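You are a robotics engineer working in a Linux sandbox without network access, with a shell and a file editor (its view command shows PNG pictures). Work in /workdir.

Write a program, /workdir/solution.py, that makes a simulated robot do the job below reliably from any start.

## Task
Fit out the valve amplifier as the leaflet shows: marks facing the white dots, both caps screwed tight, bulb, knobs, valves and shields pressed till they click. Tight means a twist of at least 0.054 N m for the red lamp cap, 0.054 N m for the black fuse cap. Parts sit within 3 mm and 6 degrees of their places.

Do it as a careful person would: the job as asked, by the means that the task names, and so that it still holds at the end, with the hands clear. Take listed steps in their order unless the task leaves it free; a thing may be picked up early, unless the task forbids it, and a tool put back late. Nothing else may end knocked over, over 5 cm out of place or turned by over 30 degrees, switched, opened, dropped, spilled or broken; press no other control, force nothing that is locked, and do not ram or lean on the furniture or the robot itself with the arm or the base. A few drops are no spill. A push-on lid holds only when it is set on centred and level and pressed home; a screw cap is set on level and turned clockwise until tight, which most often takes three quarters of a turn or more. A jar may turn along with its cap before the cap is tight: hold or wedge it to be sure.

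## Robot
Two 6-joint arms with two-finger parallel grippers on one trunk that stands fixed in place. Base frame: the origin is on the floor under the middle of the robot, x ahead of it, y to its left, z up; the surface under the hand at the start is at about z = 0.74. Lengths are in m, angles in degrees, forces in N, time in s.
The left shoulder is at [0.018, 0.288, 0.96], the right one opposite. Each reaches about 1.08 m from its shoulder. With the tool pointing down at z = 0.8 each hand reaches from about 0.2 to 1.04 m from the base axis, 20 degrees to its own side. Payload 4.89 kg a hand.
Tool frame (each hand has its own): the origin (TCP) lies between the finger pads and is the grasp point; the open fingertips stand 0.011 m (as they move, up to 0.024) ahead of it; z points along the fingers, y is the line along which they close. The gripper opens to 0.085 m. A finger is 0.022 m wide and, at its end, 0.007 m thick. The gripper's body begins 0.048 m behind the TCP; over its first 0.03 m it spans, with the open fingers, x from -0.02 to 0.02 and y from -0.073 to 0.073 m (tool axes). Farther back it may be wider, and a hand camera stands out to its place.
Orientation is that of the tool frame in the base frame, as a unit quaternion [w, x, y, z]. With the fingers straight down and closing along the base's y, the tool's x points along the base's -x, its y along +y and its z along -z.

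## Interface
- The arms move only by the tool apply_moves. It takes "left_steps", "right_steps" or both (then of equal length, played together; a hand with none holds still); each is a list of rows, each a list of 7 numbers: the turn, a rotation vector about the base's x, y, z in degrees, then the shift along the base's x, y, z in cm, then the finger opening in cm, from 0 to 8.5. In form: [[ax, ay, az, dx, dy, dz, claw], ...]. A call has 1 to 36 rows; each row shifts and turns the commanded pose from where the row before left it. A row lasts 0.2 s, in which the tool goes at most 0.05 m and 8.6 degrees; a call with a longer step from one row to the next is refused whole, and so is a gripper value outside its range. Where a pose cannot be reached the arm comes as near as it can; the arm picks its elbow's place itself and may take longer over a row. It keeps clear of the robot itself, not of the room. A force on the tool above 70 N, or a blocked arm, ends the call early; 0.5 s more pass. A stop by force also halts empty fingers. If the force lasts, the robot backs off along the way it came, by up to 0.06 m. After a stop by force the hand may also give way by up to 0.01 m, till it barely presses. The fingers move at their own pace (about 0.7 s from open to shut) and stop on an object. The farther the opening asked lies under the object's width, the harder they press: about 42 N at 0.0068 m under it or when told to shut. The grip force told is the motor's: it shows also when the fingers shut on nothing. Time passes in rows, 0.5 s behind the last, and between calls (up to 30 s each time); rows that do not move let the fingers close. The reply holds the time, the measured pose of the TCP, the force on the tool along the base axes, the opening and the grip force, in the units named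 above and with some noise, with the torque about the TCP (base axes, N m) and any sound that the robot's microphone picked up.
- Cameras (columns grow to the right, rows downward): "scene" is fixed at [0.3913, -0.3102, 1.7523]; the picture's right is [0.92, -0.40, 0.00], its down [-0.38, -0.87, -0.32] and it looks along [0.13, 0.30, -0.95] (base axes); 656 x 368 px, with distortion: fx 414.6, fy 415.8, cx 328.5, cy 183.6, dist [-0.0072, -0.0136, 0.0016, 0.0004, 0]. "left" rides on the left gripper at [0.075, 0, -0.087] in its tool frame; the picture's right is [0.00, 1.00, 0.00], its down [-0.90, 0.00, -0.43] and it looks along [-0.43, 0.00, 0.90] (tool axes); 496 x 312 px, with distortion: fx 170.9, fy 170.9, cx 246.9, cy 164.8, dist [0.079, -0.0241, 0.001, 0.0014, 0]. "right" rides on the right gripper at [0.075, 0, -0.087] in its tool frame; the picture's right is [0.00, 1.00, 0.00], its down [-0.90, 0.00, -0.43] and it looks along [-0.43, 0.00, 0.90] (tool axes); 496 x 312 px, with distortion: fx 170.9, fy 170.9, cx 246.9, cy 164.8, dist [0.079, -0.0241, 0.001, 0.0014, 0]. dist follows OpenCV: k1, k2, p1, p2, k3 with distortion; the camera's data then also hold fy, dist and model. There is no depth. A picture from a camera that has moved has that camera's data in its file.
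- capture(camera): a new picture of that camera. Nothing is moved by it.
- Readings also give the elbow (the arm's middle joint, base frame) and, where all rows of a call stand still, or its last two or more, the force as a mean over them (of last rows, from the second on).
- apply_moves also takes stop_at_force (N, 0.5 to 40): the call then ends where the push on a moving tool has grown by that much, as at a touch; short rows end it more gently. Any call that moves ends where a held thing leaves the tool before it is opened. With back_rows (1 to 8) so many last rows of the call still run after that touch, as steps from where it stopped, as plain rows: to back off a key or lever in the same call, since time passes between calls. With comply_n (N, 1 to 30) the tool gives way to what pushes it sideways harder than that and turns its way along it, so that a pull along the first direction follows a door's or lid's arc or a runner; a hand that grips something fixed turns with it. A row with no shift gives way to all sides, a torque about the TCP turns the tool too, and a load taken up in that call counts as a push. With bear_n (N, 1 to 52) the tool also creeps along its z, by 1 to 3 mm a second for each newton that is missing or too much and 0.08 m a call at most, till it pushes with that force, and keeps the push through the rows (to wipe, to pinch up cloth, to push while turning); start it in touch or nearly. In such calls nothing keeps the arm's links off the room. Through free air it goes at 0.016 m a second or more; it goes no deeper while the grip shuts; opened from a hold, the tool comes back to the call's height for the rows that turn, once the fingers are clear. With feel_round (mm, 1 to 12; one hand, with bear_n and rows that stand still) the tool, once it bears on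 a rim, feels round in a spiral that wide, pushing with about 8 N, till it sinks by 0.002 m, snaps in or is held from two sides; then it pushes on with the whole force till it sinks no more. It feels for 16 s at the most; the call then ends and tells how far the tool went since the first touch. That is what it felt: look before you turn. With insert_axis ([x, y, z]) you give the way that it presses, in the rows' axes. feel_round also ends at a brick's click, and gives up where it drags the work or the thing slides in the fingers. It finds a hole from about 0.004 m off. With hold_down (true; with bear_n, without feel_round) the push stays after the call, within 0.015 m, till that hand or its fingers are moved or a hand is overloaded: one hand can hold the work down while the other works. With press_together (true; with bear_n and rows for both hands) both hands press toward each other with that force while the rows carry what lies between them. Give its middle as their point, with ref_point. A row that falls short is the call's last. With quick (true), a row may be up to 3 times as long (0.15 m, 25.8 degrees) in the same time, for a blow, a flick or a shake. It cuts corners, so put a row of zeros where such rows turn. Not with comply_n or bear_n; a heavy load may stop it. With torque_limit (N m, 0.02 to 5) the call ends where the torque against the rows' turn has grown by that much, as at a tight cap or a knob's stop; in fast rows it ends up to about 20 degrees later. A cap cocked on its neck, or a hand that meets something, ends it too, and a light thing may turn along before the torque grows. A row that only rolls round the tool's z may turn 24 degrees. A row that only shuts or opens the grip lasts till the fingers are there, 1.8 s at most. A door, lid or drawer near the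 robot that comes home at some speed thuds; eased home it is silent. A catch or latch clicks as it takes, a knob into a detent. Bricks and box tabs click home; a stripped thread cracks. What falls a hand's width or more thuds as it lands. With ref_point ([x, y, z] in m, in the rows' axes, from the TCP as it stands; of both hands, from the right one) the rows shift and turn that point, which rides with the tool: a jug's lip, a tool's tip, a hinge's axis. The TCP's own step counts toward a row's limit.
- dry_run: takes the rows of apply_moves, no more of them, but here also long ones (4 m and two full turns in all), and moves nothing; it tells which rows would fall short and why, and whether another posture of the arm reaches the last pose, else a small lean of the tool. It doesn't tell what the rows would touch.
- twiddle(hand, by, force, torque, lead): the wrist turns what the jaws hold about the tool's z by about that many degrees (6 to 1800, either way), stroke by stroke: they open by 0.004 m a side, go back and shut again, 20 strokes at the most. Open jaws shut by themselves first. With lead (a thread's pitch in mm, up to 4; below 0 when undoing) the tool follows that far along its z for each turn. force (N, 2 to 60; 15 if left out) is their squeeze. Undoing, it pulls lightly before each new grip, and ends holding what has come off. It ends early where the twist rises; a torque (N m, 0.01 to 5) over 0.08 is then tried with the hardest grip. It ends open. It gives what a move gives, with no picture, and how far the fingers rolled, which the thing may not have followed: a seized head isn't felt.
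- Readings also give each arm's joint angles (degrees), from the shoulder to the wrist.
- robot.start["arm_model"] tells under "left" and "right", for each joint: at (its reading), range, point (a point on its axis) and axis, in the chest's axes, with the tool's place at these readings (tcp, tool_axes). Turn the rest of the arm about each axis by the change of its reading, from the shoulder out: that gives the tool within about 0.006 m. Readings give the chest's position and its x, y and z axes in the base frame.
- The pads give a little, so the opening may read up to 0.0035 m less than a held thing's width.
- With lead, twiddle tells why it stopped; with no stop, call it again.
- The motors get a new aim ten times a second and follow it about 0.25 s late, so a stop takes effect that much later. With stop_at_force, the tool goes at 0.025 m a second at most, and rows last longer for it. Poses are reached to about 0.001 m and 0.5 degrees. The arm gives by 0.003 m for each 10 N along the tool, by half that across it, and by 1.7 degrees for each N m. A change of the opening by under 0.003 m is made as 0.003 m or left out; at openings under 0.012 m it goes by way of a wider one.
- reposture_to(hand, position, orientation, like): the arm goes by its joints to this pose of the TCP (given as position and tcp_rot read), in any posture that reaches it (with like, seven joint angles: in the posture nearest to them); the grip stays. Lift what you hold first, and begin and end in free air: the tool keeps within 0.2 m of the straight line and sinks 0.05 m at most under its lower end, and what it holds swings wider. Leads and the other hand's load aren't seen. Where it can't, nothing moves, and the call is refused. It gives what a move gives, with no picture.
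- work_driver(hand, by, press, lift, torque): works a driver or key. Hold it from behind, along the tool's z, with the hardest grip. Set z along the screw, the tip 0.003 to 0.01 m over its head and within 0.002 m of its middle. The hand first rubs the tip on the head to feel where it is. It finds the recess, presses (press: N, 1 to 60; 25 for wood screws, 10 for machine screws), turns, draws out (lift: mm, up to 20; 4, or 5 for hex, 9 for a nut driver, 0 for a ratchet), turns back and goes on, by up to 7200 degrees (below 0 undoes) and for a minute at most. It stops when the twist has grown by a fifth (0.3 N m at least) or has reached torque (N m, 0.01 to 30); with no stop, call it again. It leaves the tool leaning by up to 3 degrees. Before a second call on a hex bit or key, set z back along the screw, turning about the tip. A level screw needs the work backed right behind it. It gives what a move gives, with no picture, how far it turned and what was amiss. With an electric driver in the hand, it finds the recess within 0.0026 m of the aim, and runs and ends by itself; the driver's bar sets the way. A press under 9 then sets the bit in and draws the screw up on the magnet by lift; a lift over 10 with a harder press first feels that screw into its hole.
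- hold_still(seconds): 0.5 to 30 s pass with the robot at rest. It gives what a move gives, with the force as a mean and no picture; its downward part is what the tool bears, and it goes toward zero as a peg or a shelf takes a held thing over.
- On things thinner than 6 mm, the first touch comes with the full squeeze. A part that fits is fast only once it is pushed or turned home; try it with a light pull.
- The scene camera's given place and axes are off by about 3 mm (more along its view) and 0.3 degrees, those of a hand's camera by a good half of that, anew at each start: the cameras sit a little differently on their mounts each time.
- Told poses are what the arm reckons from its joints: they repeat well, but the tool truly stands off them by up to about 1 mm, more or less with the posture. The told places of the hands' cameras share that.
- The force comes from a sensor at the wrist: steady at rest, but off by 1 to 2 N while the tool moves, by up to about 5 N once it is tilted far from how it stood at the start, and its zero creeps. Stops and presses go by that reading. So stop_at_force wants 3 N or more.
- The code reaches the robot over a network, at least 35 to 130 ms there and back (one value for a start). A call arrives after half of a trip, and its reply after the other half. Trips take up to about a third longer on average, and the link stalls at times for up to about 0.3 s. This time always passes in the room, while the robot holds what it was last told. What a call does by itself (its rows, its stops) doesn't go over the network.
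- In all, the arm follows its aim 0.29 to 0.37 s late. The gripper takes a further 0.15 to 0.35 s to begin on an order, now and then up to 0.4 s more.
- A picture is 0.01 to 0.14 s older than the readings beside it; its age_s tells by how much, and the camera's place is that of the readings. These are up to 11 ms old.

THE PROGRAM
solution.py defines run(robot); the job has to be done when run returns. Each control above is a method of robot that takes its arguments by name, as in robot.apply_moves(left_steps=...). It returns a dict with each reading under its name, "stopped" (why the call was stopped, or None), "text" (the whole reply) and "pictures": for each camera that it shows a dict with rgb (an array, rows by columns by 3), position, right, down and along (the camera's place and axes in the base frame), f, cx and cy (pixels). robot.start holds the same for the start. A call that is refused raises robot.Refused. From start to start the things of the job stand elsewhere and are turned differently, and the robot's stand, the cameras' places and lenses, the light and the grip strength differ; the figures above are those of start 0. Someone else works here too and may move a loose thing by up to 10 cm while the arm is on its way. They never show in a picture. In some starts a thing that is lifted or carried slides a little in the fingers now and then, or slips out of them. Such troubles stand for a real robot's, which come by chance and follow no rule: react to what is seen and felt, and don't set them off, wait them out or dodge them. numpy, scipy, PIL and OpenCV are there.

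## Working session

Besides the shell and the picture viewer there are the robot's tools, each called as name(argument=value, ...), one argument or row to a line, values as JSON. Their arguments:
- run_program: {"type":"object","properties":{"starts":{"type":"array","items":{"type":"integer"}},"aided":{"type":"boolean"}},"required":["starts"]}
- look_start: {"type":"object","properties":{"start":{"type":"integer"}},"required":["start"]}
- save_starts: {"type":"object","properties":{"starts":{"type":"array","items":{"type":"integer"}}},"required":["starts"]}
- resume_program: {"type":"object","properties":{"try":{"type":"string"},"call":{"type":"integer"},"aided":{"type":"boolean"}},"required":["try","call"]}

Start 0 reads:
time: 0.0
left_position: [0.5464, 0.1254, 1.023]
left_tcp_rot: [0.001, -0.001, 1.0, 0.0]
left_wrist_force: [0.0, 0.0, 0.0]
left_wrist_torque: [0.0, 0.0, 0.0]
left_gripper_width: 0.085
left_grip_force: 0.2
left_joint angles: [17.6, 10.4, 0.0, 96.4, 106.9, 90.0, 17.6]
left_elbow: [0.1311, 0.3901, 1.3779]
right_position: [0.5941, -0.3717, 1.0715]
right_tcp_rot: [0.0, -0.001, 1.0, -0.002]
right_wrist_force: [0.0, 0.0, 0.0]
right_wrist_torque: [0.0, 0.0, 0.0]
right_gripper_width: 0.085
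right_grip_force: 0.1
right_joint angles: [-9.3, 4.5, 0.0, 95.9, 100.4, 90.1, -9.3]
right_elbow: [0.0939, -0.4179, 1.384]
chest position: [-0.0, -0.0002, 0.9599]
chest axes: [[1.0, 0.0004, 0.0], [-0.0004, 1.0, 0.0], [0.0, 0.0, 1.0]]
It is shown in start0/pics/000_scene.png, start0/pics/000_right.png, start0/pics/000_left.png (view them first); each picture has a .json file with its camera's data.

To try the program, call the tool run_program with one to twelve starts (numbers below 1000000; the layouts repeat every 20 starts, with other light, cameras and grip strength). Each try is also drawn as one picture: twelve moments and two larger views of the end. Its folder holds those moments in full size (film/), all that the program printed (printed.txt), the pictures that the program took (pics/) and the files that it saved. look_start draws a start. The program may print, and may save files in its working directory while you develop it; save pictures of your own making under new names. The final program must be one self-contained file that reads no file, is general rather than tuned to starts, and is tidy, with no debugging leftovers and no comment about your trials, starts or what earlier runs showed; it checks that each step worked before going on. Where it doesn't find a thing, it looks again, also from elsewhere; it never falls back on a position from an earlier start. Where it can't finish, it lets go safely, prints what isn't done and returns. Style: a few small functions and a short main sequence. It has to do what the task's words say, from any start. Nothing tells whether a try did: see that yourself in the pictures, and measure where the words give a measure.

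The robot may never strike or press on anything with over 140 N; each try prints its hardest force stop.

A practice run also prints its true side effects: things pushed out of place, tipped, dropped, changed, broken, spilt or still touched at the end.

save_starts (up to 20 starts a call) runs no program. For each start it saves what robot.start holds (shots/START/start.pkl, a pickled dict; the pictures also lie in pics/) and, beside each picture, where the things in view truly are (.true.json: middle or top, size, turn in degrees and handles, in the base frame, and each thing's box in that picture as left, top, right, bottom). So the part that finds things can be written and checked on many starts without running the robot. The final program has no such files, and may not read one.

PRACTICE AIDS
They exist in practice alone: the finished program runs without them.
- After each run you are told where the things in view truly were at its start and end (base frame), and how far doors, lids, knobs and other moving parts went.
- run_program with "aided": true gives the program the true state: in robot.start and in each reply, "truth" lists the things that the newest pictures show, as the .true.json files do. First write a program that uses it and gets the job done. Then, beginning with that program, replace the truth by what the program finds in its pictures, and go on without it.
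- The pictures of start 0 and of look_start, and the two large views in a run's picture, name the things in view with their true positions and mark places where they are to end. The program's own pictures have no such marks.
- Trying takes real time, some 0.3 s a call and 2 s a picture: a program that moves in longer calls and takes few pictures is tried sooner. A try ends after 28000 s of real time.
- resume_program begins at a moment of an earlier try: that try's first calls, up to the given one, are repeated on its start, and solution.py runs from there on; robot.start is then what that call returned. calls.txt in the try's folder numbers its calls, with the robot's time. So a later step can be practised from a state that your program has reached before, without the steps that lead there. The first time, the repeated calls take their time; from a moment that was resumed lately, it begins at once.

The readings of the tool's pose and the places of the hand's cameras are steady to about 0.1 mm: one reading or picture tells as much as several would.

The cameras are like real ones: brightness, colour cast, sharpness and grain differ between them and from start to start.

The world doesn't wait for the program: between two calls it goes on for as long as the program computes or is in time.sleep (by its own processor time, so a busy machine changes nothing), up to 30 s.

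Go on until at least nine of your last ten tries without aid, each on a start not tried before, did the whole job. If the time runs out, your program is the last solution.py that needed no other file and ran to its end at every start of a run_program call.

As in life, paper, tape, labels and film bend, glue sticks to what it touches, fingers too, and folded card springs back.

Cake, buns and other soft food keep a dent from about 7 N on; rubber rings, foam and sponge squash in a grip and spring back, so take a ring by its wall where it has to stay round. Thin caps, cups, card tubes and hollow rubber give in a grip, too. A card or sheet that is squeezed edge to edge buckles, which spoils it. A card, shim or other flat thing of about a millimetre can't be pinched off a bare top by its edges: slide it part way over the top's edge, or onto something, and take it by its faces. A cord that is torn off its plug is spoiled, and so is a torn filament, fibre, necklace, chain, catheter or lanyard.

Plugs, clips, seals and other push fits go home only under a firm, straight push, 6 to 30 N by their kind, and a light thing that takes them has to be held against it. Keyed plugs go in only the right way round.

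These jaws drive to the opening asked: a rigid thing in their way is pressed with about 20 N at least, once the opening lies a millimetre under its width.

```bash
cd /workdir; ls -laR . | head -50; nproc; free -g; python3 -V; python3 -c "import cv2, scipy, numpy; print(cv2.__version__, scipy.__version__, numpy.__version__)"; pip list 2>/dev/null | head -50
```

```text
.:
total 16
drwxr-xr-x  4 agent agent 4096 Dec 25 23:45 .
drwxr-xr-x 22 root  root  4096 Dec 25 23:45 ..
drwxr-xr-x  2 agent agent 4096 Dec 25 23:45 pics
drwxr-xr-x  3 agent agent 4096 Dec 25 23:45 start0

./pics:
total 8
drwxr-xr-x 2 agent agent 4096 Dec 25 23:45 .
drwxr-xr-x 4 agent agent 4096 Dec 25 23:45 ..

./start0:
total 12
drwxr-xr-x 3 agent agent 4096 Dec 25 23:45 .
drwxr-xr-x 4 agent agent 4096 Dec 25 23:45 ..
drwxr-xr-x 2 agent agent 4096 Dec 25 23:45 pics

./start0/pics:
total 956
drwxr-xr-x 2 agent agent   4096 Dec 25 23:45 .
drwxr-xr-x 3 agent agent   4096 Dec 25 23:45 ..
-rw-r--r-- 1 agent agent    271 Jan  1  1970 000_left.json
-rw-r--r-- 1 agent agent 276268 Jan  1  1970 000_left.png
-rw-r--r-- 1 agent agent    272 Jan  1  1970 000_right.json
-rw-r--r-- 1 agent agent 262884 Jan  1  1970 000_right.png
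-rw-r--r-- 1 agent agent    278 Jan  1  1970 000_scene.json
-rw-r--r-- 1 agent agent 413648 Jan  1  1970 000_scene.png
2
               total        used        free      shared  buff/cache   available
Mem:               3           0           3           0           0           3
Swap:              0           0           0
Python 3.13.15
4.12.0 1.16.1 2.3.5
```

View /workdir/start0/pics/000_scene.png

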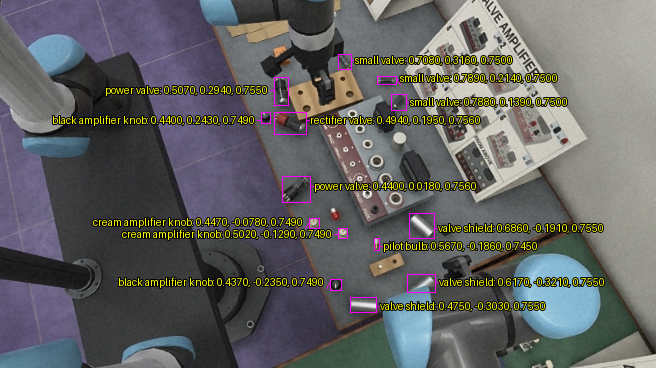

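View /workdir/start0/pics/000_right.png

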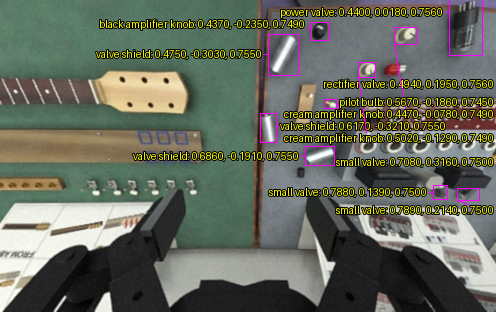

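View /workdir/start0/pics/000_left.png

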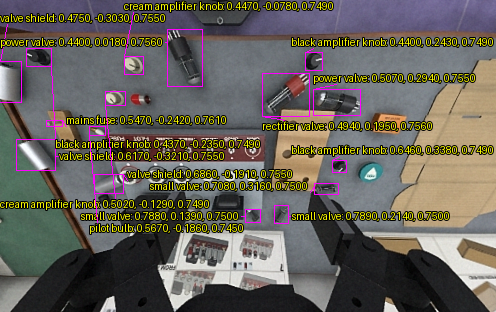

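save_starts(
  starts=[0,1,2,3,4,5,6,7,8,9,10,11,12,13,14,15,16,17,18,19],
)

```text
shots/0: start.pkl, pics/000_scene.true.json, pics/000_right.true.json, pics/000_left.true.json
shots/1: start.pkl, pics/000_scene.true.json, pics/000_right.true.json, pics/000_left.true.json
shots/2: start.pkl, pics/000_scene.true.json, pics/000_right.true.json, pics/000_left.true.json
shots/3: start.pkl, pics/000_scene.true.json, pics/000_right.true.json, pics/000_left.true.json
shots/4: start.pkl, pics/000_scene.true.json, pics/000_right.true.json, pics/000_left.true.json
shots/5: start.pkl, pics/000_scene.true.json, pics/000_right.true.json, pics/000_left.true.json
shots/6: start.pkl, pics/000_scene.true.json, pics/000_right.true.json, pics/000_left.true.json
shots/7: start.pkl, pics/000_scene.true.json, pics/000_right.true.json, pics/000_left.true.json
shots/8: start.pkl, pics/000_scene.true.json, pics/000_right.true.json, pics/000_left.true.json
shots/9: start.pkl, pics/000_scene.true.json, pics/000_right.true.json, pics/000_left.true.json
shots/10: start.pkl, pics/000_scene.true.json, pics/000_right.true.json, pics/000_left.true.json
shots/11: start.pkl, pics/000_scene.true.json, pics/000_right.true.json, pics/000_left.true.json
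shots/12: start.pkl, pics/000_scene.true.json, pics/000_right.true.json, pics/000_left.true.json
shots/13: start.pkl, pics/000_scene.true.json, pics/000_right.true.json, pics/000_left.true.json
shots/14: start.pkl, pics/000_scene.true.json, pics/000_right.true.json, pics/000_left.true.json
shots/15: start.pkl, pics/000_scene.true.json, pics/000_right.true.json, pics/000_left.true.json
shots/16: start.pkl, pics/000_scene.true.json, pics/000_right.true.json, pics/000_left.true.json
shots/17: start.pkl, pics/000_scene.true.json, pics/000_right.true.json, pics/000_left.true.json
shots/18: start.pkl, pics/000_scene.true.json, pics/000_right.true.json, pics/000_left.true.json
shots/19: start.pkl, pics/000_scene.true.json, pics/000_right.true.json, pics/000_left.true.json
```

```bash
cd /workdir; cat start0/pics/*.json; ls shots shots/0 shots/0/pics
```

```text
{"position": [0.4719, 0.1254, 1.1104], "right": [-0.0015, 1.0, 0.0002], "down": [0.9011, 0.0012, 0.4335], "along": [0.4335, 0.0008, -0.9011], "f": 170.9, "cx": 246.9, "cy": 164.8, "fy": 170.9, "dist": [0.079, -0.0241, 0.001, 0.0014, 0], "model": "radial", "age_s": 0.047}{"position": [0.5184, -0.3703, 1.1593], "right": [-0.0019, 1.0, -0.0024], "down": [0.902, 0.0027, 0.4317], "along": [0.4317, -0.0014, -0.902], "f": 170.9, "cx": 246.9, "cy": 164.8, "fy": 170.9, "dist": [0.079, -0.0241, 0.001, 0.0014, 0], "model": "radial", "age_s": 0.025}{"position": [0.3913, -0.3102, 1.7523], "right": [0.9177, -0.3974, 0.0], "down": [-0.3762, -0.8687, -0.3223], "along": [0.1281, 0.2958, -0.9466], "f": 414.6, "cx": 328.5, "cy": 183.6, "fy": 415.8, "dist": [-0.0072, -0.0136, 0.0016, 0.0004, 0], "model": "radial", "age_s": 0.079}shots:
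0
1
10
11
12
13
14
15
16
17
18
19
2
3
4
5
6
7
8
9

shots/0:
pics
start.pkl

shots/0/pics:
000_left.json
000_left.png
000_left.true.json
000_right.json
000_right.png
000_right.true.json
000_scene.json
000_scene.png
000_scene.true.json
```

```bash
cd /workdir; python3 -c "
import pickle,json,numpy as np
s=pickle.load(open('shots/0/start.pkl','rb'))
def show(d,ind=0):
    for k,v in d.items():
        if isinstance(v,dict):
            print(' '*ind+str(k)); show(v,ind+2)
        elif isinstance(v,np.ndarray): print(' '*ind+str(k),v.shape,v.dtype)
        else: print(' '*ind+str(k),repr(v)[:1500])
show(s)
"; for c in scene left right; do echo $c; python3 -c "
import json
d=json.load(open('shots/0/pics/000_$c.true.json'))
print(type(d))
for x in (d if isinstance(d,list) else d.items()): print(x)
"; done
```

```text
stopped None
text 'time: 0.0\nleft_position: [0.5464, 0.1254, 1.023]\nleft_tcp_rot: [0.001, -0.001, 1.0, 0.0]\nleft_wrist_force: [0.0, 0.0, 0.0]\nleft_wrist_torque: [0.0, 0.0, 0.0]\nleft_gripper_width: 0.085\nleft_grip_force: 0.2\nleft_joint angles: [17.6, 10.4, 0.0, 96.4, 106.9, 90.0, 17.6]\nleft_elbow: [0.1311, 0.3901, 1.3779]\nright_position: [0.5941, -0.3717, 1.0715]\nright_tcp_rot: [0.0, -0.001, 1.0, -0.002]\nright_wrist_force: [0.0, 0.0, 0.0]\nright_wrist_torque: [0.0, 0.0, 0.0]\nright_gripper_width: 0.085\nright_grip_force: 0.1\nright_joint angles: [-9.3, 4.5, 0.0, 95.9, 100.4, 90.1, -9.3]\nright_elbow: [0.0939, -0.4179, 1.384]\nchest position: [-0.0, -0.0002, 0.9599]\nchest axes: [[1.0, 0.0004, 0.0], [-0.0004, 1.0, 0.0], [0.0, 0.0, 1.0]]'
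time 0.0
left_position [0.5464, 0.1254, 1.023]
left_tcp_rot [0.001, -0.001, 1.0, 0.0]
left_wrist_force [0.0, 0.0, 0.0]
left_wrist_torque [0.0, 0.0, 0.0]
left_gripper_width 0.085
left_grip_force 0.2
left_joint angles [17.6, 10.4, 0.0, 96.4, 106.9, 90.0, 17.6]
left_elbow [0.1311, 0.3901, 1.3779]
right_position [0.5941, -0.3717, 1.0715]
right_tcp_rot [0.0, -0.001, 1.0, -0.002]
right_wrist_force [0.0, 0.0, 0.0]
right_wrist_torque [0.0, 0.0, 0.0]
right_gripper_width 0.085
right_grip_force 0.1
right_joint angles [-9.3, 4.5, 0.0, 95.9, 100.4, 90.1, -9.3]
right_elbow [0.0939, -0.4179, 1.384]
chest position [-0.0, -0.0002, 0.9599]
chest axes [[1.0, 0.0004, 0.0], [-0.0004, 1.0, 0.0], [0.0, 0.0, 1.0]]
pictures
  scene
    position (3,) float64
    right (3,) float64
    down (3,) float64
    along (3,) float64
    f 414.6
    cx 328.5
    cy 183.6
    fy 415.8
    dist (5,) float64
    model 'radial'
    age_s 0.079
    rgb (368, 656, 3) uint8
  right
    position (3,) float64
    right (3,) float64
    down (3,) float64
    along (3,) float64
    f 170.9
    cx 246.9
    cy 164.8
    fy 170.9
    dist (5,) float64
    model 'radial'
    age_s 0.025
    rgb (312, 496, 3) uint8
  left
    position (3,) float64
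    right (3,) float64
    down (3,) float64
    along (3,) float64
    f 170.9
    cx 246.9
    cy 164.8
    fy 170.9
    dist (5,) float64
    model 'radial'
    age_s 0.047
    rgb (312, 496, 3) uint8
arm_model
  left
    at [17.59, 10.43, 0.0, 96.36, 106.92, 90.03, 17.62]
    range [[-170.0, 170.0], [-95.0, 112.0], [0.0, 0.0], [2.0, 164.0], [-66.0, 273.0], [-170.0, 170.0], [-175.0, 175.0]]
    point [[0.06, 0.42, 0.0], [0.0183, 0.2885, 0.0], [0.0183, 0.2885, 0.0], [0.1312, 0.3901, 0.418], [0.4889, 0.2766, 0.3048], [0.4506, 0.1556, 0.3048], [0.5461, 0.1253, 0.205]]
    axis [[0.0, 0.0, -1.0], [0.3023, 0.9532, 0.0], [0.0, 0.0, 0.0], [0.3023, 0.9532, 0.0], [-0.3023, -0.9532, 0.0], [0.9532, -0.3023, 0.0024], [-0.0024, 0.0002, 1.0]]
    slides [False, False, False, False, False, False, False]
    tcp [0.5465, 0.1253, 0.063]
    tool_axes [[-1.0, -0.0005, -0.0024], [-0.0005, 1.0, -0.0002], [0.0024, -0.0002, -1.0]]
  right
    at [-9.26, 4.5, 0.0, 95.86, 100.42, 90.15, -9.31]
    range [[-170.0, 170.0], [-95.0, 112.0], [0.0, 0.0], [2.0, 164.0], [-66.0, 273.0], [-170.0, 170.0], [-175.0, 175.0]]
    point [[0.06, -0.42, 0.0], [0.0822, -0.2838, 0.0], [0.0822, -0.2838, 0.0], [0.094, -0.4185, 0.4237], [0.4746, -0.4805, 0.3532], [0.4951, -0.3552, 0.3532], [0.5938, -0.3715, 0.2533]]
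    axis [[0.0, 0.0, 1.0], [0.1609, 0.987, 0.0], [0.0, 0.0, 0.0], [0.1609, 0.987, 0.0], [-0.1609, -0.987, 0.0], [-0.987, 0.1609, -0.0011], [0.0006, -0.0027, -1.0]]
    slides [False, False, False, False, False, False, False]
    tcp [0.5939, -0.3719, 0.1113]
    tool_axes [[-1.0, -0.0009, -0.0006], [-0.0009, 1.0, -0.0027], [0.0006, -0.0027, -1.0]]
scene
<class 'dict'>
('time_s', 0.0)
('things', [{'name': 'mains fuse', 'centre': [0.547, -0.242, 0.761], 'size': [0.006, 0.006, 0.032], 'yaw': -92.0, 'tilt': 0, 'foot_top_z': [0.745, 0.777]}, {'name': 'small valve', 'centre': [0.788, 0.139, 0.75], 'size': [0.021, 0.021, 0.053], 'yaw': -149.0, 'tilt': 90, 'foot_top_z': [0.74, 0.761], 'box': [391, 94, 406, 110]}, {'name': 'valve shield', 'centre': [0.475, -0.303, 0.755], 'size': [0.029, 0.029, 0.059], 'yaw': 75.0, 'tilt': 90, 'foot_top_z': [0.74, 0.769], 'box': [350, 297, 376, 312]}, {'name': 'small valve', 'centre': [0.708, 0.316, 0.75], 'size': [0.021, 0.021, 0.053], 'yaw': 100.0, 'tilt': 90, 'foot_top_z': [0.74, 0.761], 'box': [338, 54, 351, 69]}, {'name': 'valve shield', 'centre': [0.686, -0.191, 0.755], 'size': [0.029, 0.029, 0.059], 'yaw': 36.0, 'tilt': 90, 'foot_top_z': [0.74, 0.769], 'box': [409, 213, 434, 238]}, {'name': 'small valve', 'centre': [0.789, 0.214, 0.75], 'size': [0.021, 0.021, 0.053], 'yaw': -21.0, 'tilt': 90, 'foot_top_z': [0.74, 0.761], 'box': [377, 76, 396, 84]}, {'name': 'valve shield', 'centre': [0.617, -0.321, 0.755], 'size': [0.029, 0.029, 0.059], 'yaw': 116.0, 'tilt': 90, 'foot_top_z': [0.74, 0.769], 'box': [407, 274, 435, 292]}, {'name': 'power valve', 'centre': [0.507, 0.294, 0.755], 'size': [0.032, 0.032, 0.081], 'yaw': -26.0, 'tilt': 92, 'foot_top_z': [0.735, 0.776], 'box': [274, 77, 288, 105]}, {'name': 'power valve', 'centre': [0.44, 0.018, 0.756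], 'size': [0.032, 0.032, 0.081], 'yaw': 106.0, 'tilt': 92, 'foot_top_z': [0.732, 0.779], 'box': [282, 176, 310, 202]}, {'name': 'rectifier valve', 'centre': [0.494, 0.195, 0.756], 'size': [0.033, 0.033, 0.093], 'yaw': -141.0, 'tilt': 90, 'foot_top_z': [0.737, 0.776], 'box': [274, 112, 306, 134]}, {'name': 'cream amplifier knob', 'centre': [0.447, -0.078, 0.749], 'size': [0.026, 0.026, 0.018], 'yaw': -25.0, 'tilt': 0, 'foot_top_z': [0.74, 0.758], 'box': [309, 218, 319, 228]}, {'name': 'black amplifier knob', 'centre': [0.646, 0.338, 0.749], 'size': [0.026, 0.026, 0.018], 'yaw': -120.0, 'tilt': 0, 'foot_top_z': [0.74, 0.758]}, {'name': 'black amplifier knob', 'centre': [0.437, -0.235, 0.749], 'size': [0.026, 0.026, 0.018], 'yaw': 157.0, 'tilt': 0, 'foot_top_z': [0.74, 0.758], 'box': [330, 279, 341, 290]}, {'name': 'black amplifier knob', 'centre': [0.44, 0.243, 0.749], 'size': [0.026, 0.026, 0.018], 'yaw': 11.0, 'tilt': 0, 'foot_top_z': [0.74, 0.758], 'box': [261, 112, 270, 123]}, {'name': 'cream amplifier knob', 'centre': [0.502, -0.129, 0.749], 'size': [0.026, 0.026, 0.018], 'yaw': -63.0, 'tilt': 0, 'foot_top_z': [0.74, 0.758], 'box': [338, 228, 347, 238]}, {'name': 'pilot bulb', 'centre': [0.567, -0.186, 0.745], 'size': [0.011, 0.011, 0.027], 'yaw': 166.0, 'tilt': 87, 'foot_top_z': [0.738, 0.752], 'box': [374, 238, 379, 250]}])
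left
<class 'dict'>
('time_s', 0.0)
('things', [{'name': 'mains fuse', 'centre': [0.547, -0.242, 0.761], 'size': [0.006, 0.006, 0.032], 'yaw': -92.0, 'tilt': 0, 'foot_top_z': [0.745, 0.777], 'box': [46, 120, 62, 126]}, {'name': 'small valve', 'centre': [0.788, 0.139, 0.75], 'size': [0.021, 0.021, 0.053], 'yaw': -149.0, 'tilt': 90, 'foot_top_z': [0.74, 0.761], 'box': [245, 209, 260, 222]}, {'name': 'valve shield', 'centre': [0.475, -0.303, 0.755], 'size': [0.029, 0.029, 0.059], 'yaw': 75.0, 'tilt': 90, 'foot_top_z': [0.74, 0.769], 'box': [-7, 61, 21, 102]}, {'name': 'small valve', 'centre': [0.708, 0.316, 0.75], 'size': [0.021, 0.021, 0.053], 'yaw': 100.0, 'tilt': 90, 'foot_top_z': [0.74, 0.761], 'box': [314, 183, 338, 194]}, {'name': 'valve shield', 'centre': [0.686, -0.191, 0.755], 'size': [0.029, 0.029, 0.059], 'yaw': 36.0, 'tilt': 90, 'foot_top_z': [0.74, 0.769], 'box': [94, 174, 123, 193]}, {'name': 'small valve', 'centre': [0.789, 0.214, 0.75], 'size': [0.021, 0.021, 0.053], 'yaw': -21.0, 'tilt': 90, 'foot_top_z': [0.74, 0.761], 'box': [274, 205, 288, 223]}, {'name': 'valve shield', 'centre': [0.617, -0.321, 0.755], 'size': [0.029, 0.029, 0.059], 'yaw': 116.0, 'tilt': 90, 'foot_top_z': [0.74, 0.769], 'box': [16, 139, 55, 170]}, {'name': 'power valve', 'centre': [0.507, 0.294, 0.755], 'size': [0.032, 0.032, 0.081], 'yaw': -26.0, 'tilt': 92, 'foot_top_z': [0.735, 0.776], 'box': [313, 89, 360, 115]}, {'name': 'power valve', 'centre': [0.44, 0.018, 0.756], 'size': [0.032, 0.032, 0.081], 'yaw': 106.0, 'tilt': 92, 'foot_top_z': [0.732, 0.779], 'box': [167, 29, 202, 86]}, {'name': 'rectifier valve', 'centre': [0.494, 0.195, 0.756], 'size': [0.033, 0.033, 0.093], 'yaw': -141.0, 'tilt': 90, 'foot_top_z': [0.737, 0.776], 'box': [262, 73, 309, 116]}, {'name': 'cream amplifier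 knob', 'centre': [0.447, -0.078, 0.749], 'size': [0.026, 0.026, 0.018], 'yaw': -25.0, 'tilt': 0, 'foot_top_z': [0.74, 0.758], 'box': [124, 56, 143, 74]}, {'name': 'black amplifier knob', 'centre': [0.646, 0.338, 0.749], 'size': [0.026, 0.026, 0.018], 'yaw': -120.0, 'tilt': 0, 'foot_top_z': [0.74, 0.758], 'box': [332, 160, 346, 172]}, {'name': 'black amplifier knob', 'centre': [0.437, -0.235, 0.749], 'size': [0.026, 0.026, 0.018], 'yaw': 157.0, 'tilt': 0, 'foot_top_z': [0.74, 0.758], 'box': [26, 48, 51, 66]}, {'name': 'black amplifier knob', 'centre': [0.44, 0.243, 0.749], 'size': [0.026, 0.026, 0.018], 'yaw': 11.0, 'tilt': 0, 'foot_top_z': [0.74, 0.758], 'box': [305, 52, 322, 70]}, {'name': 'cream amplifier knob', 'centre': [0.502, -0.129, 0.749], 'size': [0.026, 0.026, 0.018], 'yaw': -63.0, 'tilt': 0, 'foot_top_z': [0.74, 0.758], 'box': [105, 91, 125, 105]}, {'name': 'pilot bulb', 'centre': [0.567, -0.186, 0.745], 'size': [0.011, 0.011, 0.027], 'yaw': 166.0, 'tilt': 87, 'foot_top_z': [0.738, 0.752], 'box': [89, 126, 105, 135]}])
right
<class 'dict'>
('time_s', 0.0)
('things', [{'name': 'mains fuse', 'centre': [0.547, -0.242, 0.761], 'size': [0.006, 0.006, 0.032], 'yaw': -92.0, 'tilt': 0, 'foot_top_z': [0.745, 0.777]}, {'name': 'small valve', 'centre': [0.788, 0.139, 0.75], 'size': [0.021, 0.021, 0.053], 'yaw': -149.0, 'tilt': 90, 'foot_top_z': [0.74, 0.761], 'box': [433, 185, 447, 199]}, {'name': 'valve shield', 'centre': [0.475, -0.303, 0.755], 'size': [0.029, 0.029, 0.059], 'yaw': 75.0, 'tilt': 90, 'foot_top_z': [0.74, 0.769], 'box': [268, 34, 298, 75]}, {'name': 'small valve', 'centre': [0.708, 0.316, 0.75], 'size': [0.021, 0.021, 0.053], 'yaw': 100.0, 'tilt': 90, 'foot_top_z': [0.74, 0.761], 'box': [513, 159, 524, 169]}, {'name': 'valve shield', 'centre': [0.686, -0.191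, 0.755], 'size': [0.029, 0.029, 0.059], 'yaw': 36.0, 'tilt': 90, 'foot_top_z': [0.74, 0.769], 'box': [305, 146, 334, 165]}, {'name': 'small valve', 'centre': [0.789, 0.214, 0.75], 'size': [0.021, 0.021, 0.053], 'yaw': -21.0, 'tilt': 90, 'foot_top_z': [0.74, 0.761], 'box': [457, 188, 479, 200]}, {'name': 'valve shield', 'centre': [0.617, -0.321, 0.755], 'size': [0.029, 0.029, 0.059], 'yaw': 116.0, 'tilt': 90, 'foot_top_z': [0.74, 0.769], 'box': [260, 113, 276, 142]}, {'name': 'power valve', 'centre': [0.507, 0.294, 0.755], 'size': [0.032, 0.032, 0.081], 'yaw': -26.0, 'tilt': 92, 'foot_top_z': [0.735, 0.776]}, {'name': 'power valve', 'centre': [0.44, 0.018, 0.756], 'size': [0.032, 0.032, 0.081], 'yaw': 106.0, 'tilt': 92, 'foot_top_z': [0.732, 0.779], 'box': [449, -1, 482, 55]}, {'name': 'rectifier valve', 'centre': [0.494, 0.195, 0.756], 'size': [0.033, 0.033, 0.093], 'yaw': -141.0, 'tilt': 90, 'foot_top_z': [0.737, 0.776], 'box': [505, 64, 521, 85]}, {'name': 'cream amplifier knob', 'centre': [0.447, -0.078, 0.749], 'size': [0.026, 0.026, 0.018], 'yaw': -25.0, 'tilt': 0, 'foot_top_z': [0.74, 0.758], 'box': [394, 27, 416, 44]}, {'name': 'black amplifier knob', 'centre': [0.646, 0.338, 0.749], 'size': [0.026, 0.026, 0.018], 'yaw': -120.0, 'tilt': 0, 'foot_top_z': [0.74, 0.758]}, {'name': 'black amplifier knob', 'centre': [0.437, -0.235, 0.749], 'size': [0.026, 0.026, 0.018], 'yaw': 157.0, 'tilt': 0, 'foot_top_z': [0.74, 0.758], 'box': [311, 22, 328, 40]}, {'name': 'black amplifier knob', 'centre': [0.44, 0.243, 0.749], 'size': [0.026, 0.026, 0.018], 'yaw': 11.0, 'tilt': 0, 'foot_top_z': [0.74, 0.758]}, {'name': 'cream amplifier knob', 'centre': [0.502, -0.129, 0.749], 'size': [0.026, 0.026, 0.018], 'yaw': -63.0, 'tilt': 0, 'foot_top_z': [0.74, 0.758], 'box': [358, 62, 375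, 77]}, {'name': 'pilot bulb', 'centre': [0.567, -0.186, 0.745], 'size': [0.011, 0.011, 0.027], 'yaw': 166.0, 'tilt': 87, 'foot_top_z': [0.738, 0.752], 'box': [324, 99, 336, 108]}])
```

look_start(
  start=1,
)

```text
time: 0.0
left_position: [0.5595, 0.0323, 1.0417]
left_tcp_rot: [0.0, -0.001, 1.0, 0.0]
left_wrist_force: [0.0, 0.0, 0.0]
left_wrist_torque: [0.0, 0.0, 0.0]
left_gripper_width: 0.0853
left_grip_force: 0.1
left_joint angles: [25.6, 18.4, 0.0, 83.3, 101.7, 90.0, 25.6]
left_elbow: [0.1779, 0.356, 1.3629]
right_position: [0.5418, -0.5668, 1.0333]
right_tcp_rot: [0.0, 0.0, 1.0, 0.0]
right_wrist_force: [0.0, 0.0, 0.0]
right_wrist_torque: [0.0, 0.0, 0.0]
right_gripper_width: 0.0853
right_grip_force: 0.0
right_joint angles: [-32.4, 1.2, 0.0, 105.0, 106.3, 90.0, -32.4]
right_elbow: [0.0709, -0.419, 1.3852]
chest position: [-0.0001, 0.0, 0.96]
chest axes: [[1.0, 0.0004, 0.0], [-0.0004, 1.0, 0.0], [0.0, 0.0, 1.0]]
pictures: runs/002_start1/pics/000_scene.png, runs/002_start1/pics/000_right.png, runs/002_start1/pics/000_left.png
```

```bash
cd /workdir; mkdir -p v; cat > up.py <<'E'
import sys,cv2
# up.py in out scale [x0 y0 x1 y1]
im=cv2.imread(sys.argv[1]); s=float(sys.argv[3])
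if len(sys.argv)>4:
    x0,y0,x1,y1=map(int,sys.argv[4:8]); im=im[y0:y1,x0:x1]
cv2.imwrite(sys.argv[2],cv2.resize(im,None,fx=s,fy=s,interpolation=cv2.INTER_CUBIC))
E
python3 up.py shots/0/pics/000_scene.png v/a.png 4 230 0 600 330; python3 up.py shots/0/pics/000_left.png v/b.png 3; python3 up.py shots/1/pics/000_scene.png v/c.png 2.4
```

```text
(no output)
```

View /workdir/v/a.png

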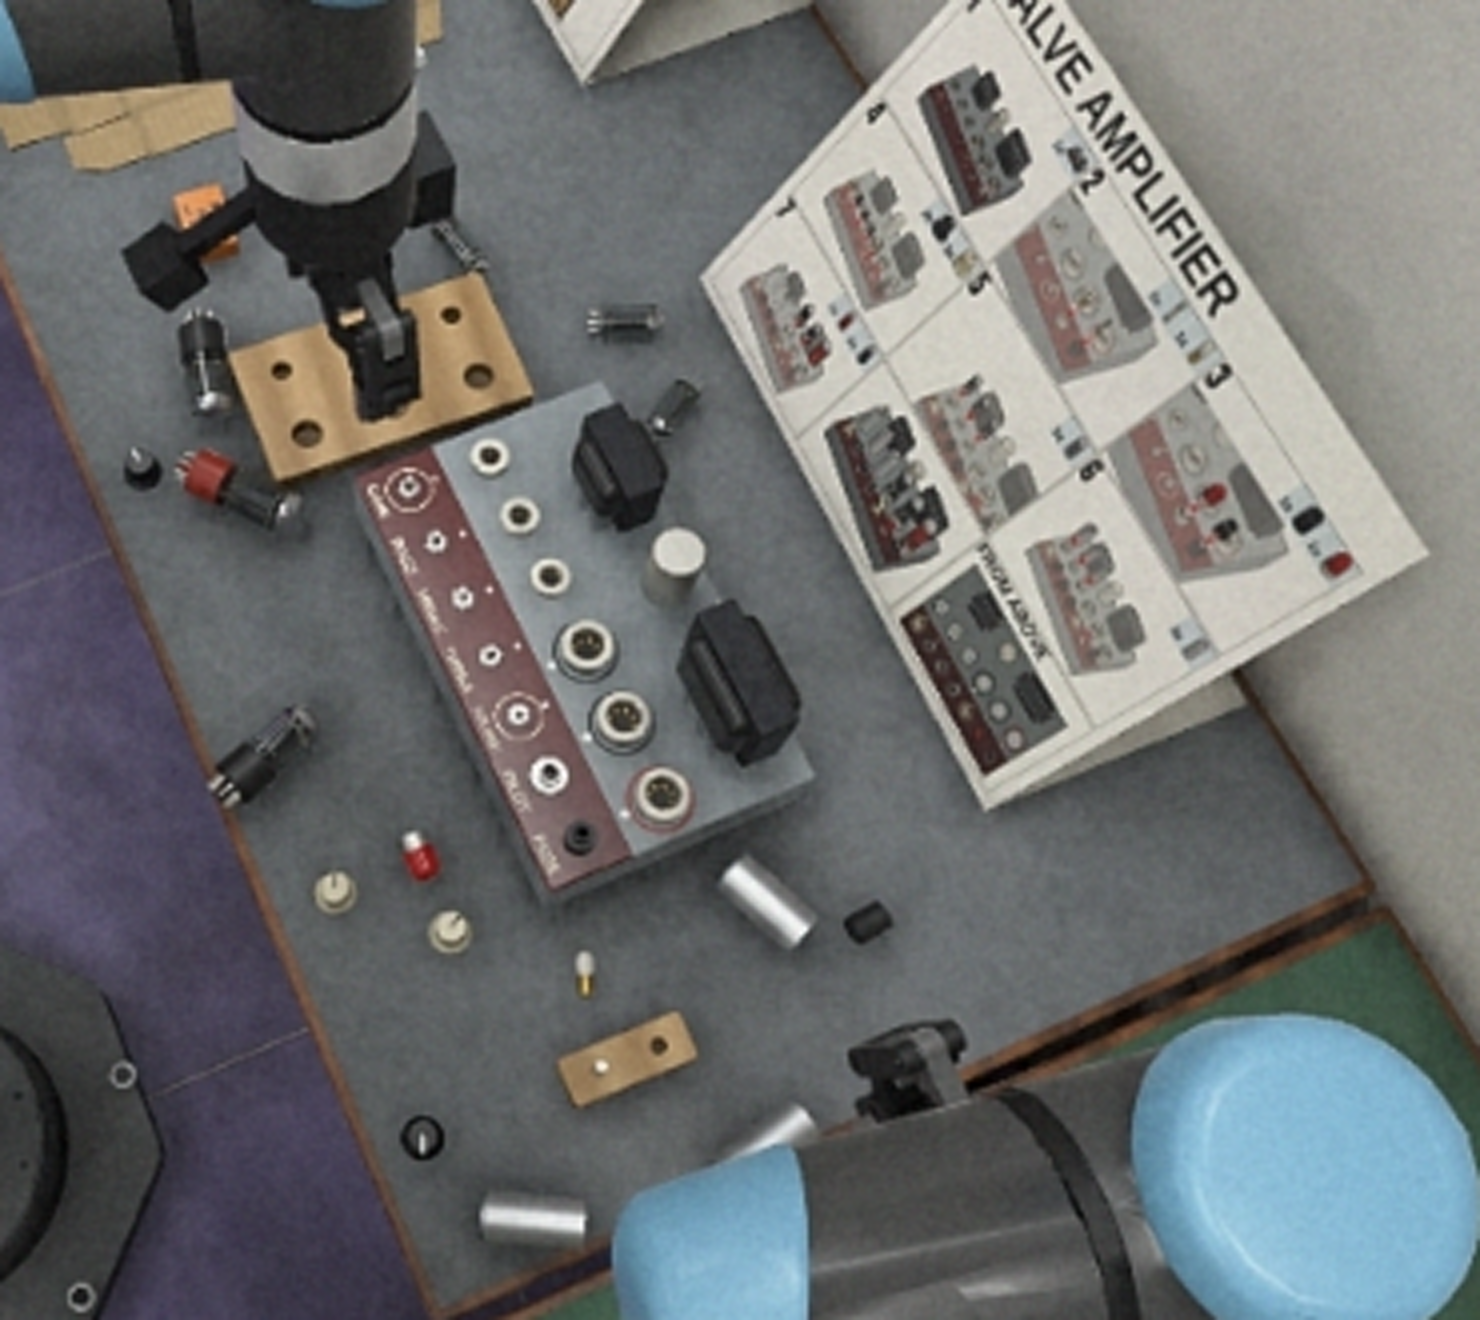

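View /workdir/v/b.png

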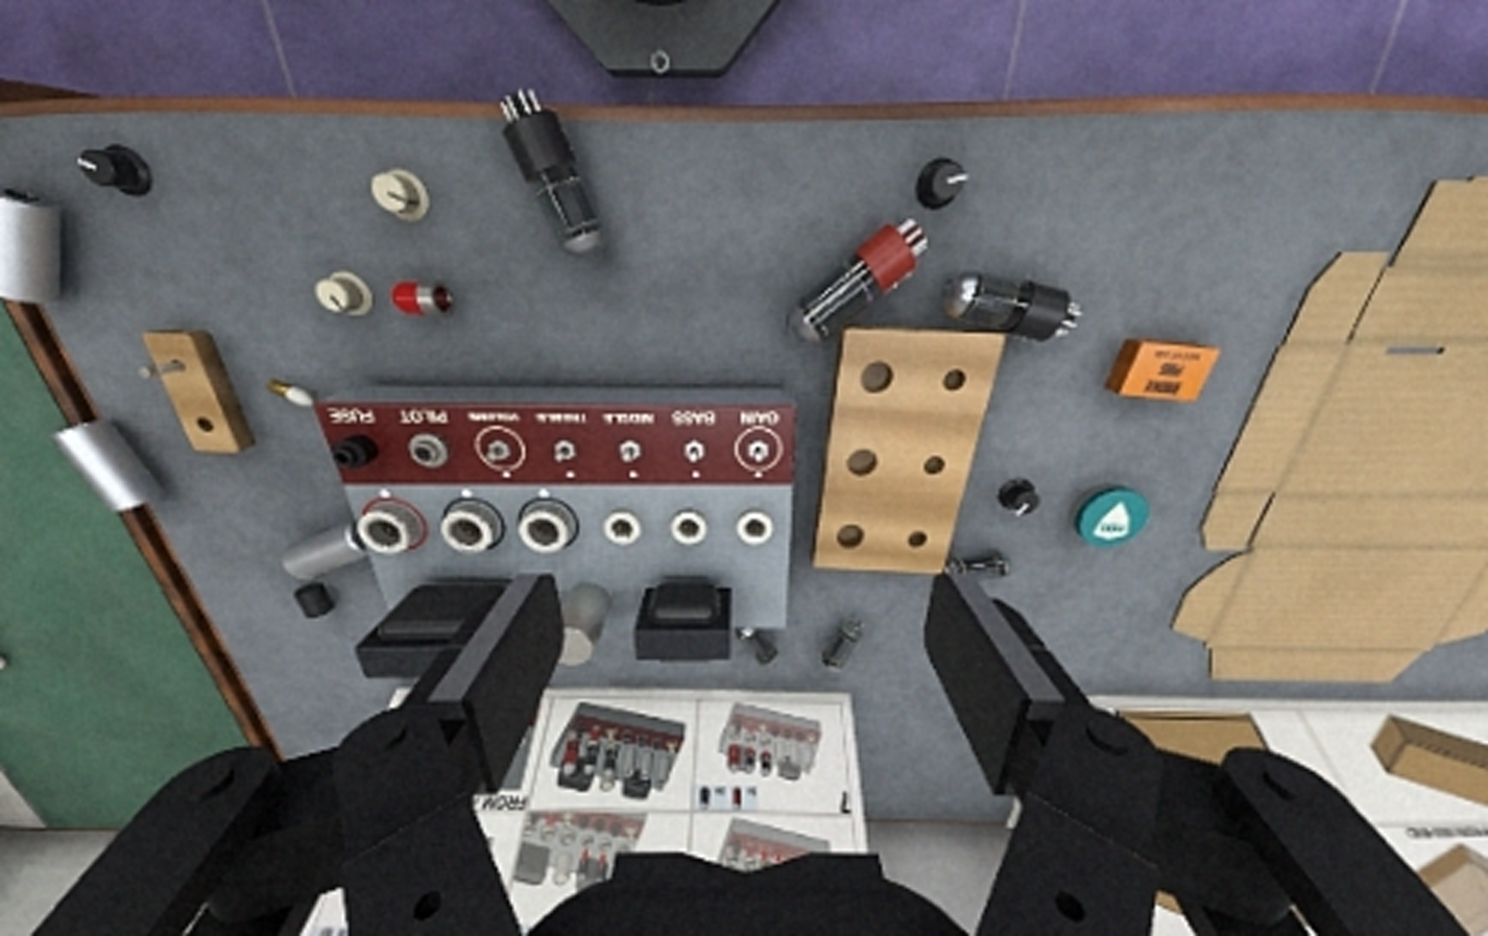

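View /workdir/v/c.png

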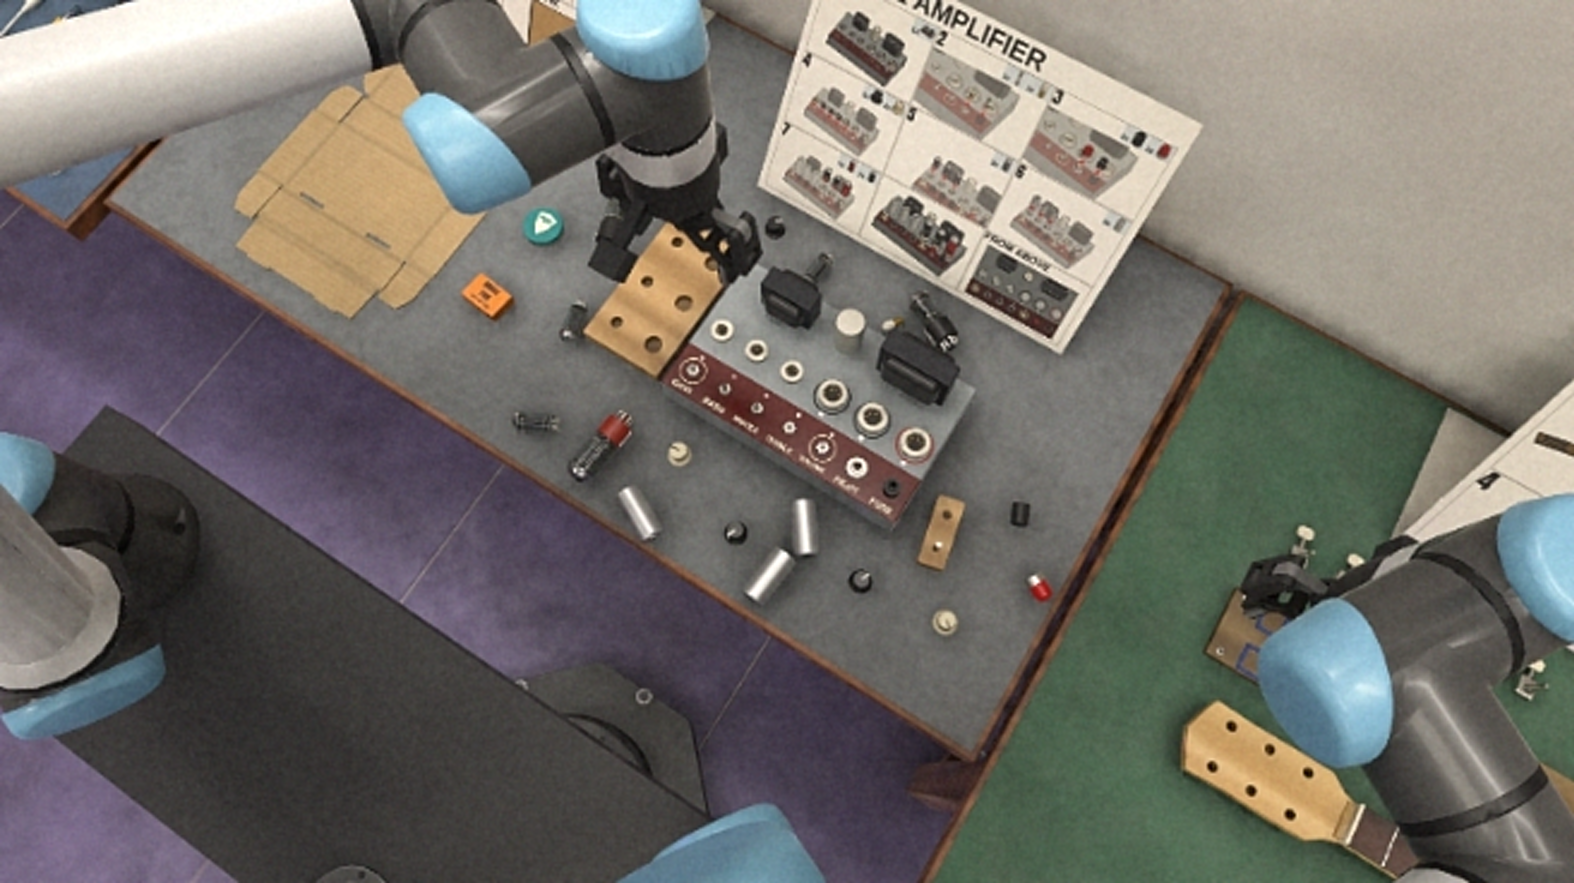

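```bash
cd /workdir; python3 -c "
import cv2,numpy as np
for k in range(0,20,6):
    ims=[cv2.imread(f'shots/{i}/pics/000_scene.png') for i in range(k,min(k+6,20))]
    ims=[cv2.resize(i,None,fx=1.4,fy=1.4,interpolation=cv2.INTER_CUBIC) for i in ims]
    while len(ims)<6: ims.append(ims[0]*0)
    cv2.imwrite(f'v/m{k}.png',np.vstack([np.hstack(ims[j:j+2]) for j in (0,2,4)]))
import json,pickle
for i in range(20):
    s=pickle.load(open(f'shots/{i}/start.pkl','rb'))
    c=s['pictures']['scene'];l=s['pictures']['left'];r=s['pictures']['right']
    print(i,s['left_position'],s['right_position'],c['position'],c['along'],c['f'],l['f'],r['f'],l['rgb'].shape,c['rgb'].shape,l['dist'],l['model'])
"
```

```text
0 [0.5464, 0.1254, 1.023] [0.5941, -0.3717, 1.0715] [ 0.3913 -0.3102  1.7523] [ 0.1281  0.2958 -0.9466] 414.6 170.9 170.9 (312, 496, 3) (368, 656, 3) [ 0.079  -0.0241  0.001   0.0014  0.    ] radial
1 [0.5595, 0.0323, 1.0417] [0.5418, -0.5668, 1.0333] [ 0.2402 -0.2733  1.8168] [ 0.2609  0.1662 -0.9509] 417.7 170.9 170.9 (312, 496, 3) (368, 656, 3) [ 0.079  -0.0241  0.001   0.0014  0.    ] radial
2 [0.474, -0.0153, 1.117] [0.5514, -0.5148, 1.1079] [ 0.2212 -0.3013  1.7788] [ 0.2481  0.2795 -0.9275] 431.2 170.9 170.9 (312, 496, 3) (368, 656, 3) [ 0.079  -0.0241  0.001   0.0014  0.    ] radial
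3 [0.6714, 0.2632, 1.027] [0.5299, -0.3547, 1.0989] [ 0.3045 -0.2321  1.801 ] [ 0.2884  0.1798 -0.9405] 383.5 170.9 170.9 (312, 496, 3) (368, 656, 3) [ 0.079  -0.0241  0.001   0.0014  0.    ] radial
4 [0.5416, 0.1447, 1.0502] [0.6391, -0.3888, 1.0168] [ 0.3247 -0.2985  2.1097] [ 0.1971  0.2208 -0.9552] 493.7 170.9 170.9 (312, 496, 3) (368, 656, 3) [ 0.079  -0.0241  0.001   0.0014  0.    ] radial
5 [0.4708, 0.0565, 1.1115] [0.5919, -0.5301, 1.1048] [ 0.3714 -0.3527  1.7931] [ 0.0935  0.2491 -0.9639] 493.7 170.9 170.9 (312, 496, 3) (368, 656, 3) [ 0.079  -0.0241  0.001   0.0014  0.    ] radial
6 [0.5114, 0.2298, 1.1093] [0.5076, -0.2386, 1.1152] [ 0.2271 -0.0868  1.8007] [ 0.323   0.1296 -0.9375] 451.5 170.9 170.9 (312, 496, 3) (368, 656, 3) [ 0.079  -0.0241  0.001   0.0014  0.    ] radial
7 [0.5865, 0.3399, 1.0088] [0.5492, -0.1139, 1.1132] [0.3338 0.0399 1.889 ] [ 0.1596  0.0341 -0.9866] 419.4 170.9 170.9 (312, 496, 3) (368, 656, 3) [ 0.079  -0.0241  0.001   0.0014  0.    ] radial
8 [0.5129, 0.2266, 1.0823] [0.5692, -0.2854, 1.0845] [ 0.374  -0.0641  1.8065] [ 0.1892  0.1351 -0.9726] 362.2 170.9 170.9 (312, 496, 3) (368, 656, 3) [ 0.079  -0.0241  0.001   0.0014  0.    ] radial
9 [0.5555, 0.0734, 1.1147] [0.5566, -0.436, 1.0138] [ 0.3498 -0.2725  1.7829] [ 0.2164  0.2273 -0.9495] 372.6 170.9 170.9 (312, 496, 3) (368, 656, 3) [ 0.079  -0.0241  0.001   0.0014  0.    ] radial
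10 [0.5926, 0.1234, 1.0931] [0.6106, -0.4507, 1.0195] [ 0.3652 -0.2481  1.7806] [ 0.2177  0.1921 -0.9569] 426.4 170.9 170.9 (312, 496, 3) (368, 656, 3) [ 0.079  -0.0241  0.001   0.0014  0.    ] radial
11 [0.6416, 0.1643, 1.0707] [0.6138, -0.255, 1.0467] [0.318  1.1209 1.4221] [ 0.2536 -0.8419 -0.4763] 493.7 170.9 170.9 (312, 496, 3) (368, 656, 3) [ 0.079  -0.0241  0.001   0.0014  0.    ] radial
12 [0.5427, 0.1401, 1.0726] [0.5656, -0.3196, 1.0448] [0.3069 0.0948 1.8677] [ 0.1928 -0.1617 -0.9678] 381.7 170.9 170.9 (312, 496, 3) (368, 656, 3) [ 0.079  -0.0241  0.001   0.0014  0.    ] radial
13 [0.5739, 0.1946, 1.1148] [0.591, -0.2648, 1.022] [0.4409 0.0565 1.8848] [ 0.1649 -0.0431 -0.9854] 341.8 170.9 170.9 (312, 496, 3) (368, 656, 3) [ 0.079  -0.0241  0.001   0.0014  0.    ] radial
14 [0.5553, 0.2081, 1.05] [0.4898, -0.273, 1.0683] [ 0.1571 -0.0473  1.8006] [ 0.3319  0.0708 -0.9407] 386.6 170.9 170.9 (312, 496, 3) (368, 656, 3) [ 0.079  -0.0241  0.001   0.0014  0.    ] radial
15 [0.5883, 0.3977, 1.0759] [0.5294, -0.1847, 1.0242] [0.2858 0.0377 1.8655] [ 0.1871  0.0747 -0.9795] 402.5 170.9 170.9 (312, 496, 3) (368, 656, 3) [ 0.079  -0.0241  0.001   0.0014  0.    ] radial
16 [0.5552, 0.0743, 1.1145] [0.5164, -0.3531, 1.1035] [ 0.377  -0.1767  1.7607] [ 0.1618  0.0492 -0.9856] 361.3 170.9 170.9 (312, 496, 3) (368, 656, 3) [ 0.079  -0.0241  0.001   0.0014  0.    ] radial
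17 [0.5446, 0.1315, 1.0136] [0.6651, -0.4123, 1.0235] [ 0.0605 -0.2157  2.1801] [ 0.3144  0.1835 -0.9314] 467.6 170.9 170.9 (312, 496, 3) (368, 656, 3) [ 0.079  -0.0241  0.001   0.0014  0.    ] radial
18 [0.5826, 0.2434, 1.1135] [0.5284, -0.1867, 1.065] [0.1895 0.0403 1.7679] [ 0.3415  0.0381 -0.9391] 440.9 170.9 170.9 (312, 496, 3) (368, 656, 3) [ 0.079  -0.0241  0.001   0.0014  0.    ] radial
19 [0.5998, 0.1509, 1.1058] [0.5478, -0.2877, 1.0838] [ 0.232  -0.0635  1.7475] [ 0.3619  0.0116 -0.9322] 455.6 170.9 170.9 (312, 496, 3) (368, 656, 3) [ 0.079  -0.0241  0.001   0.0014  0.    ] radial
```

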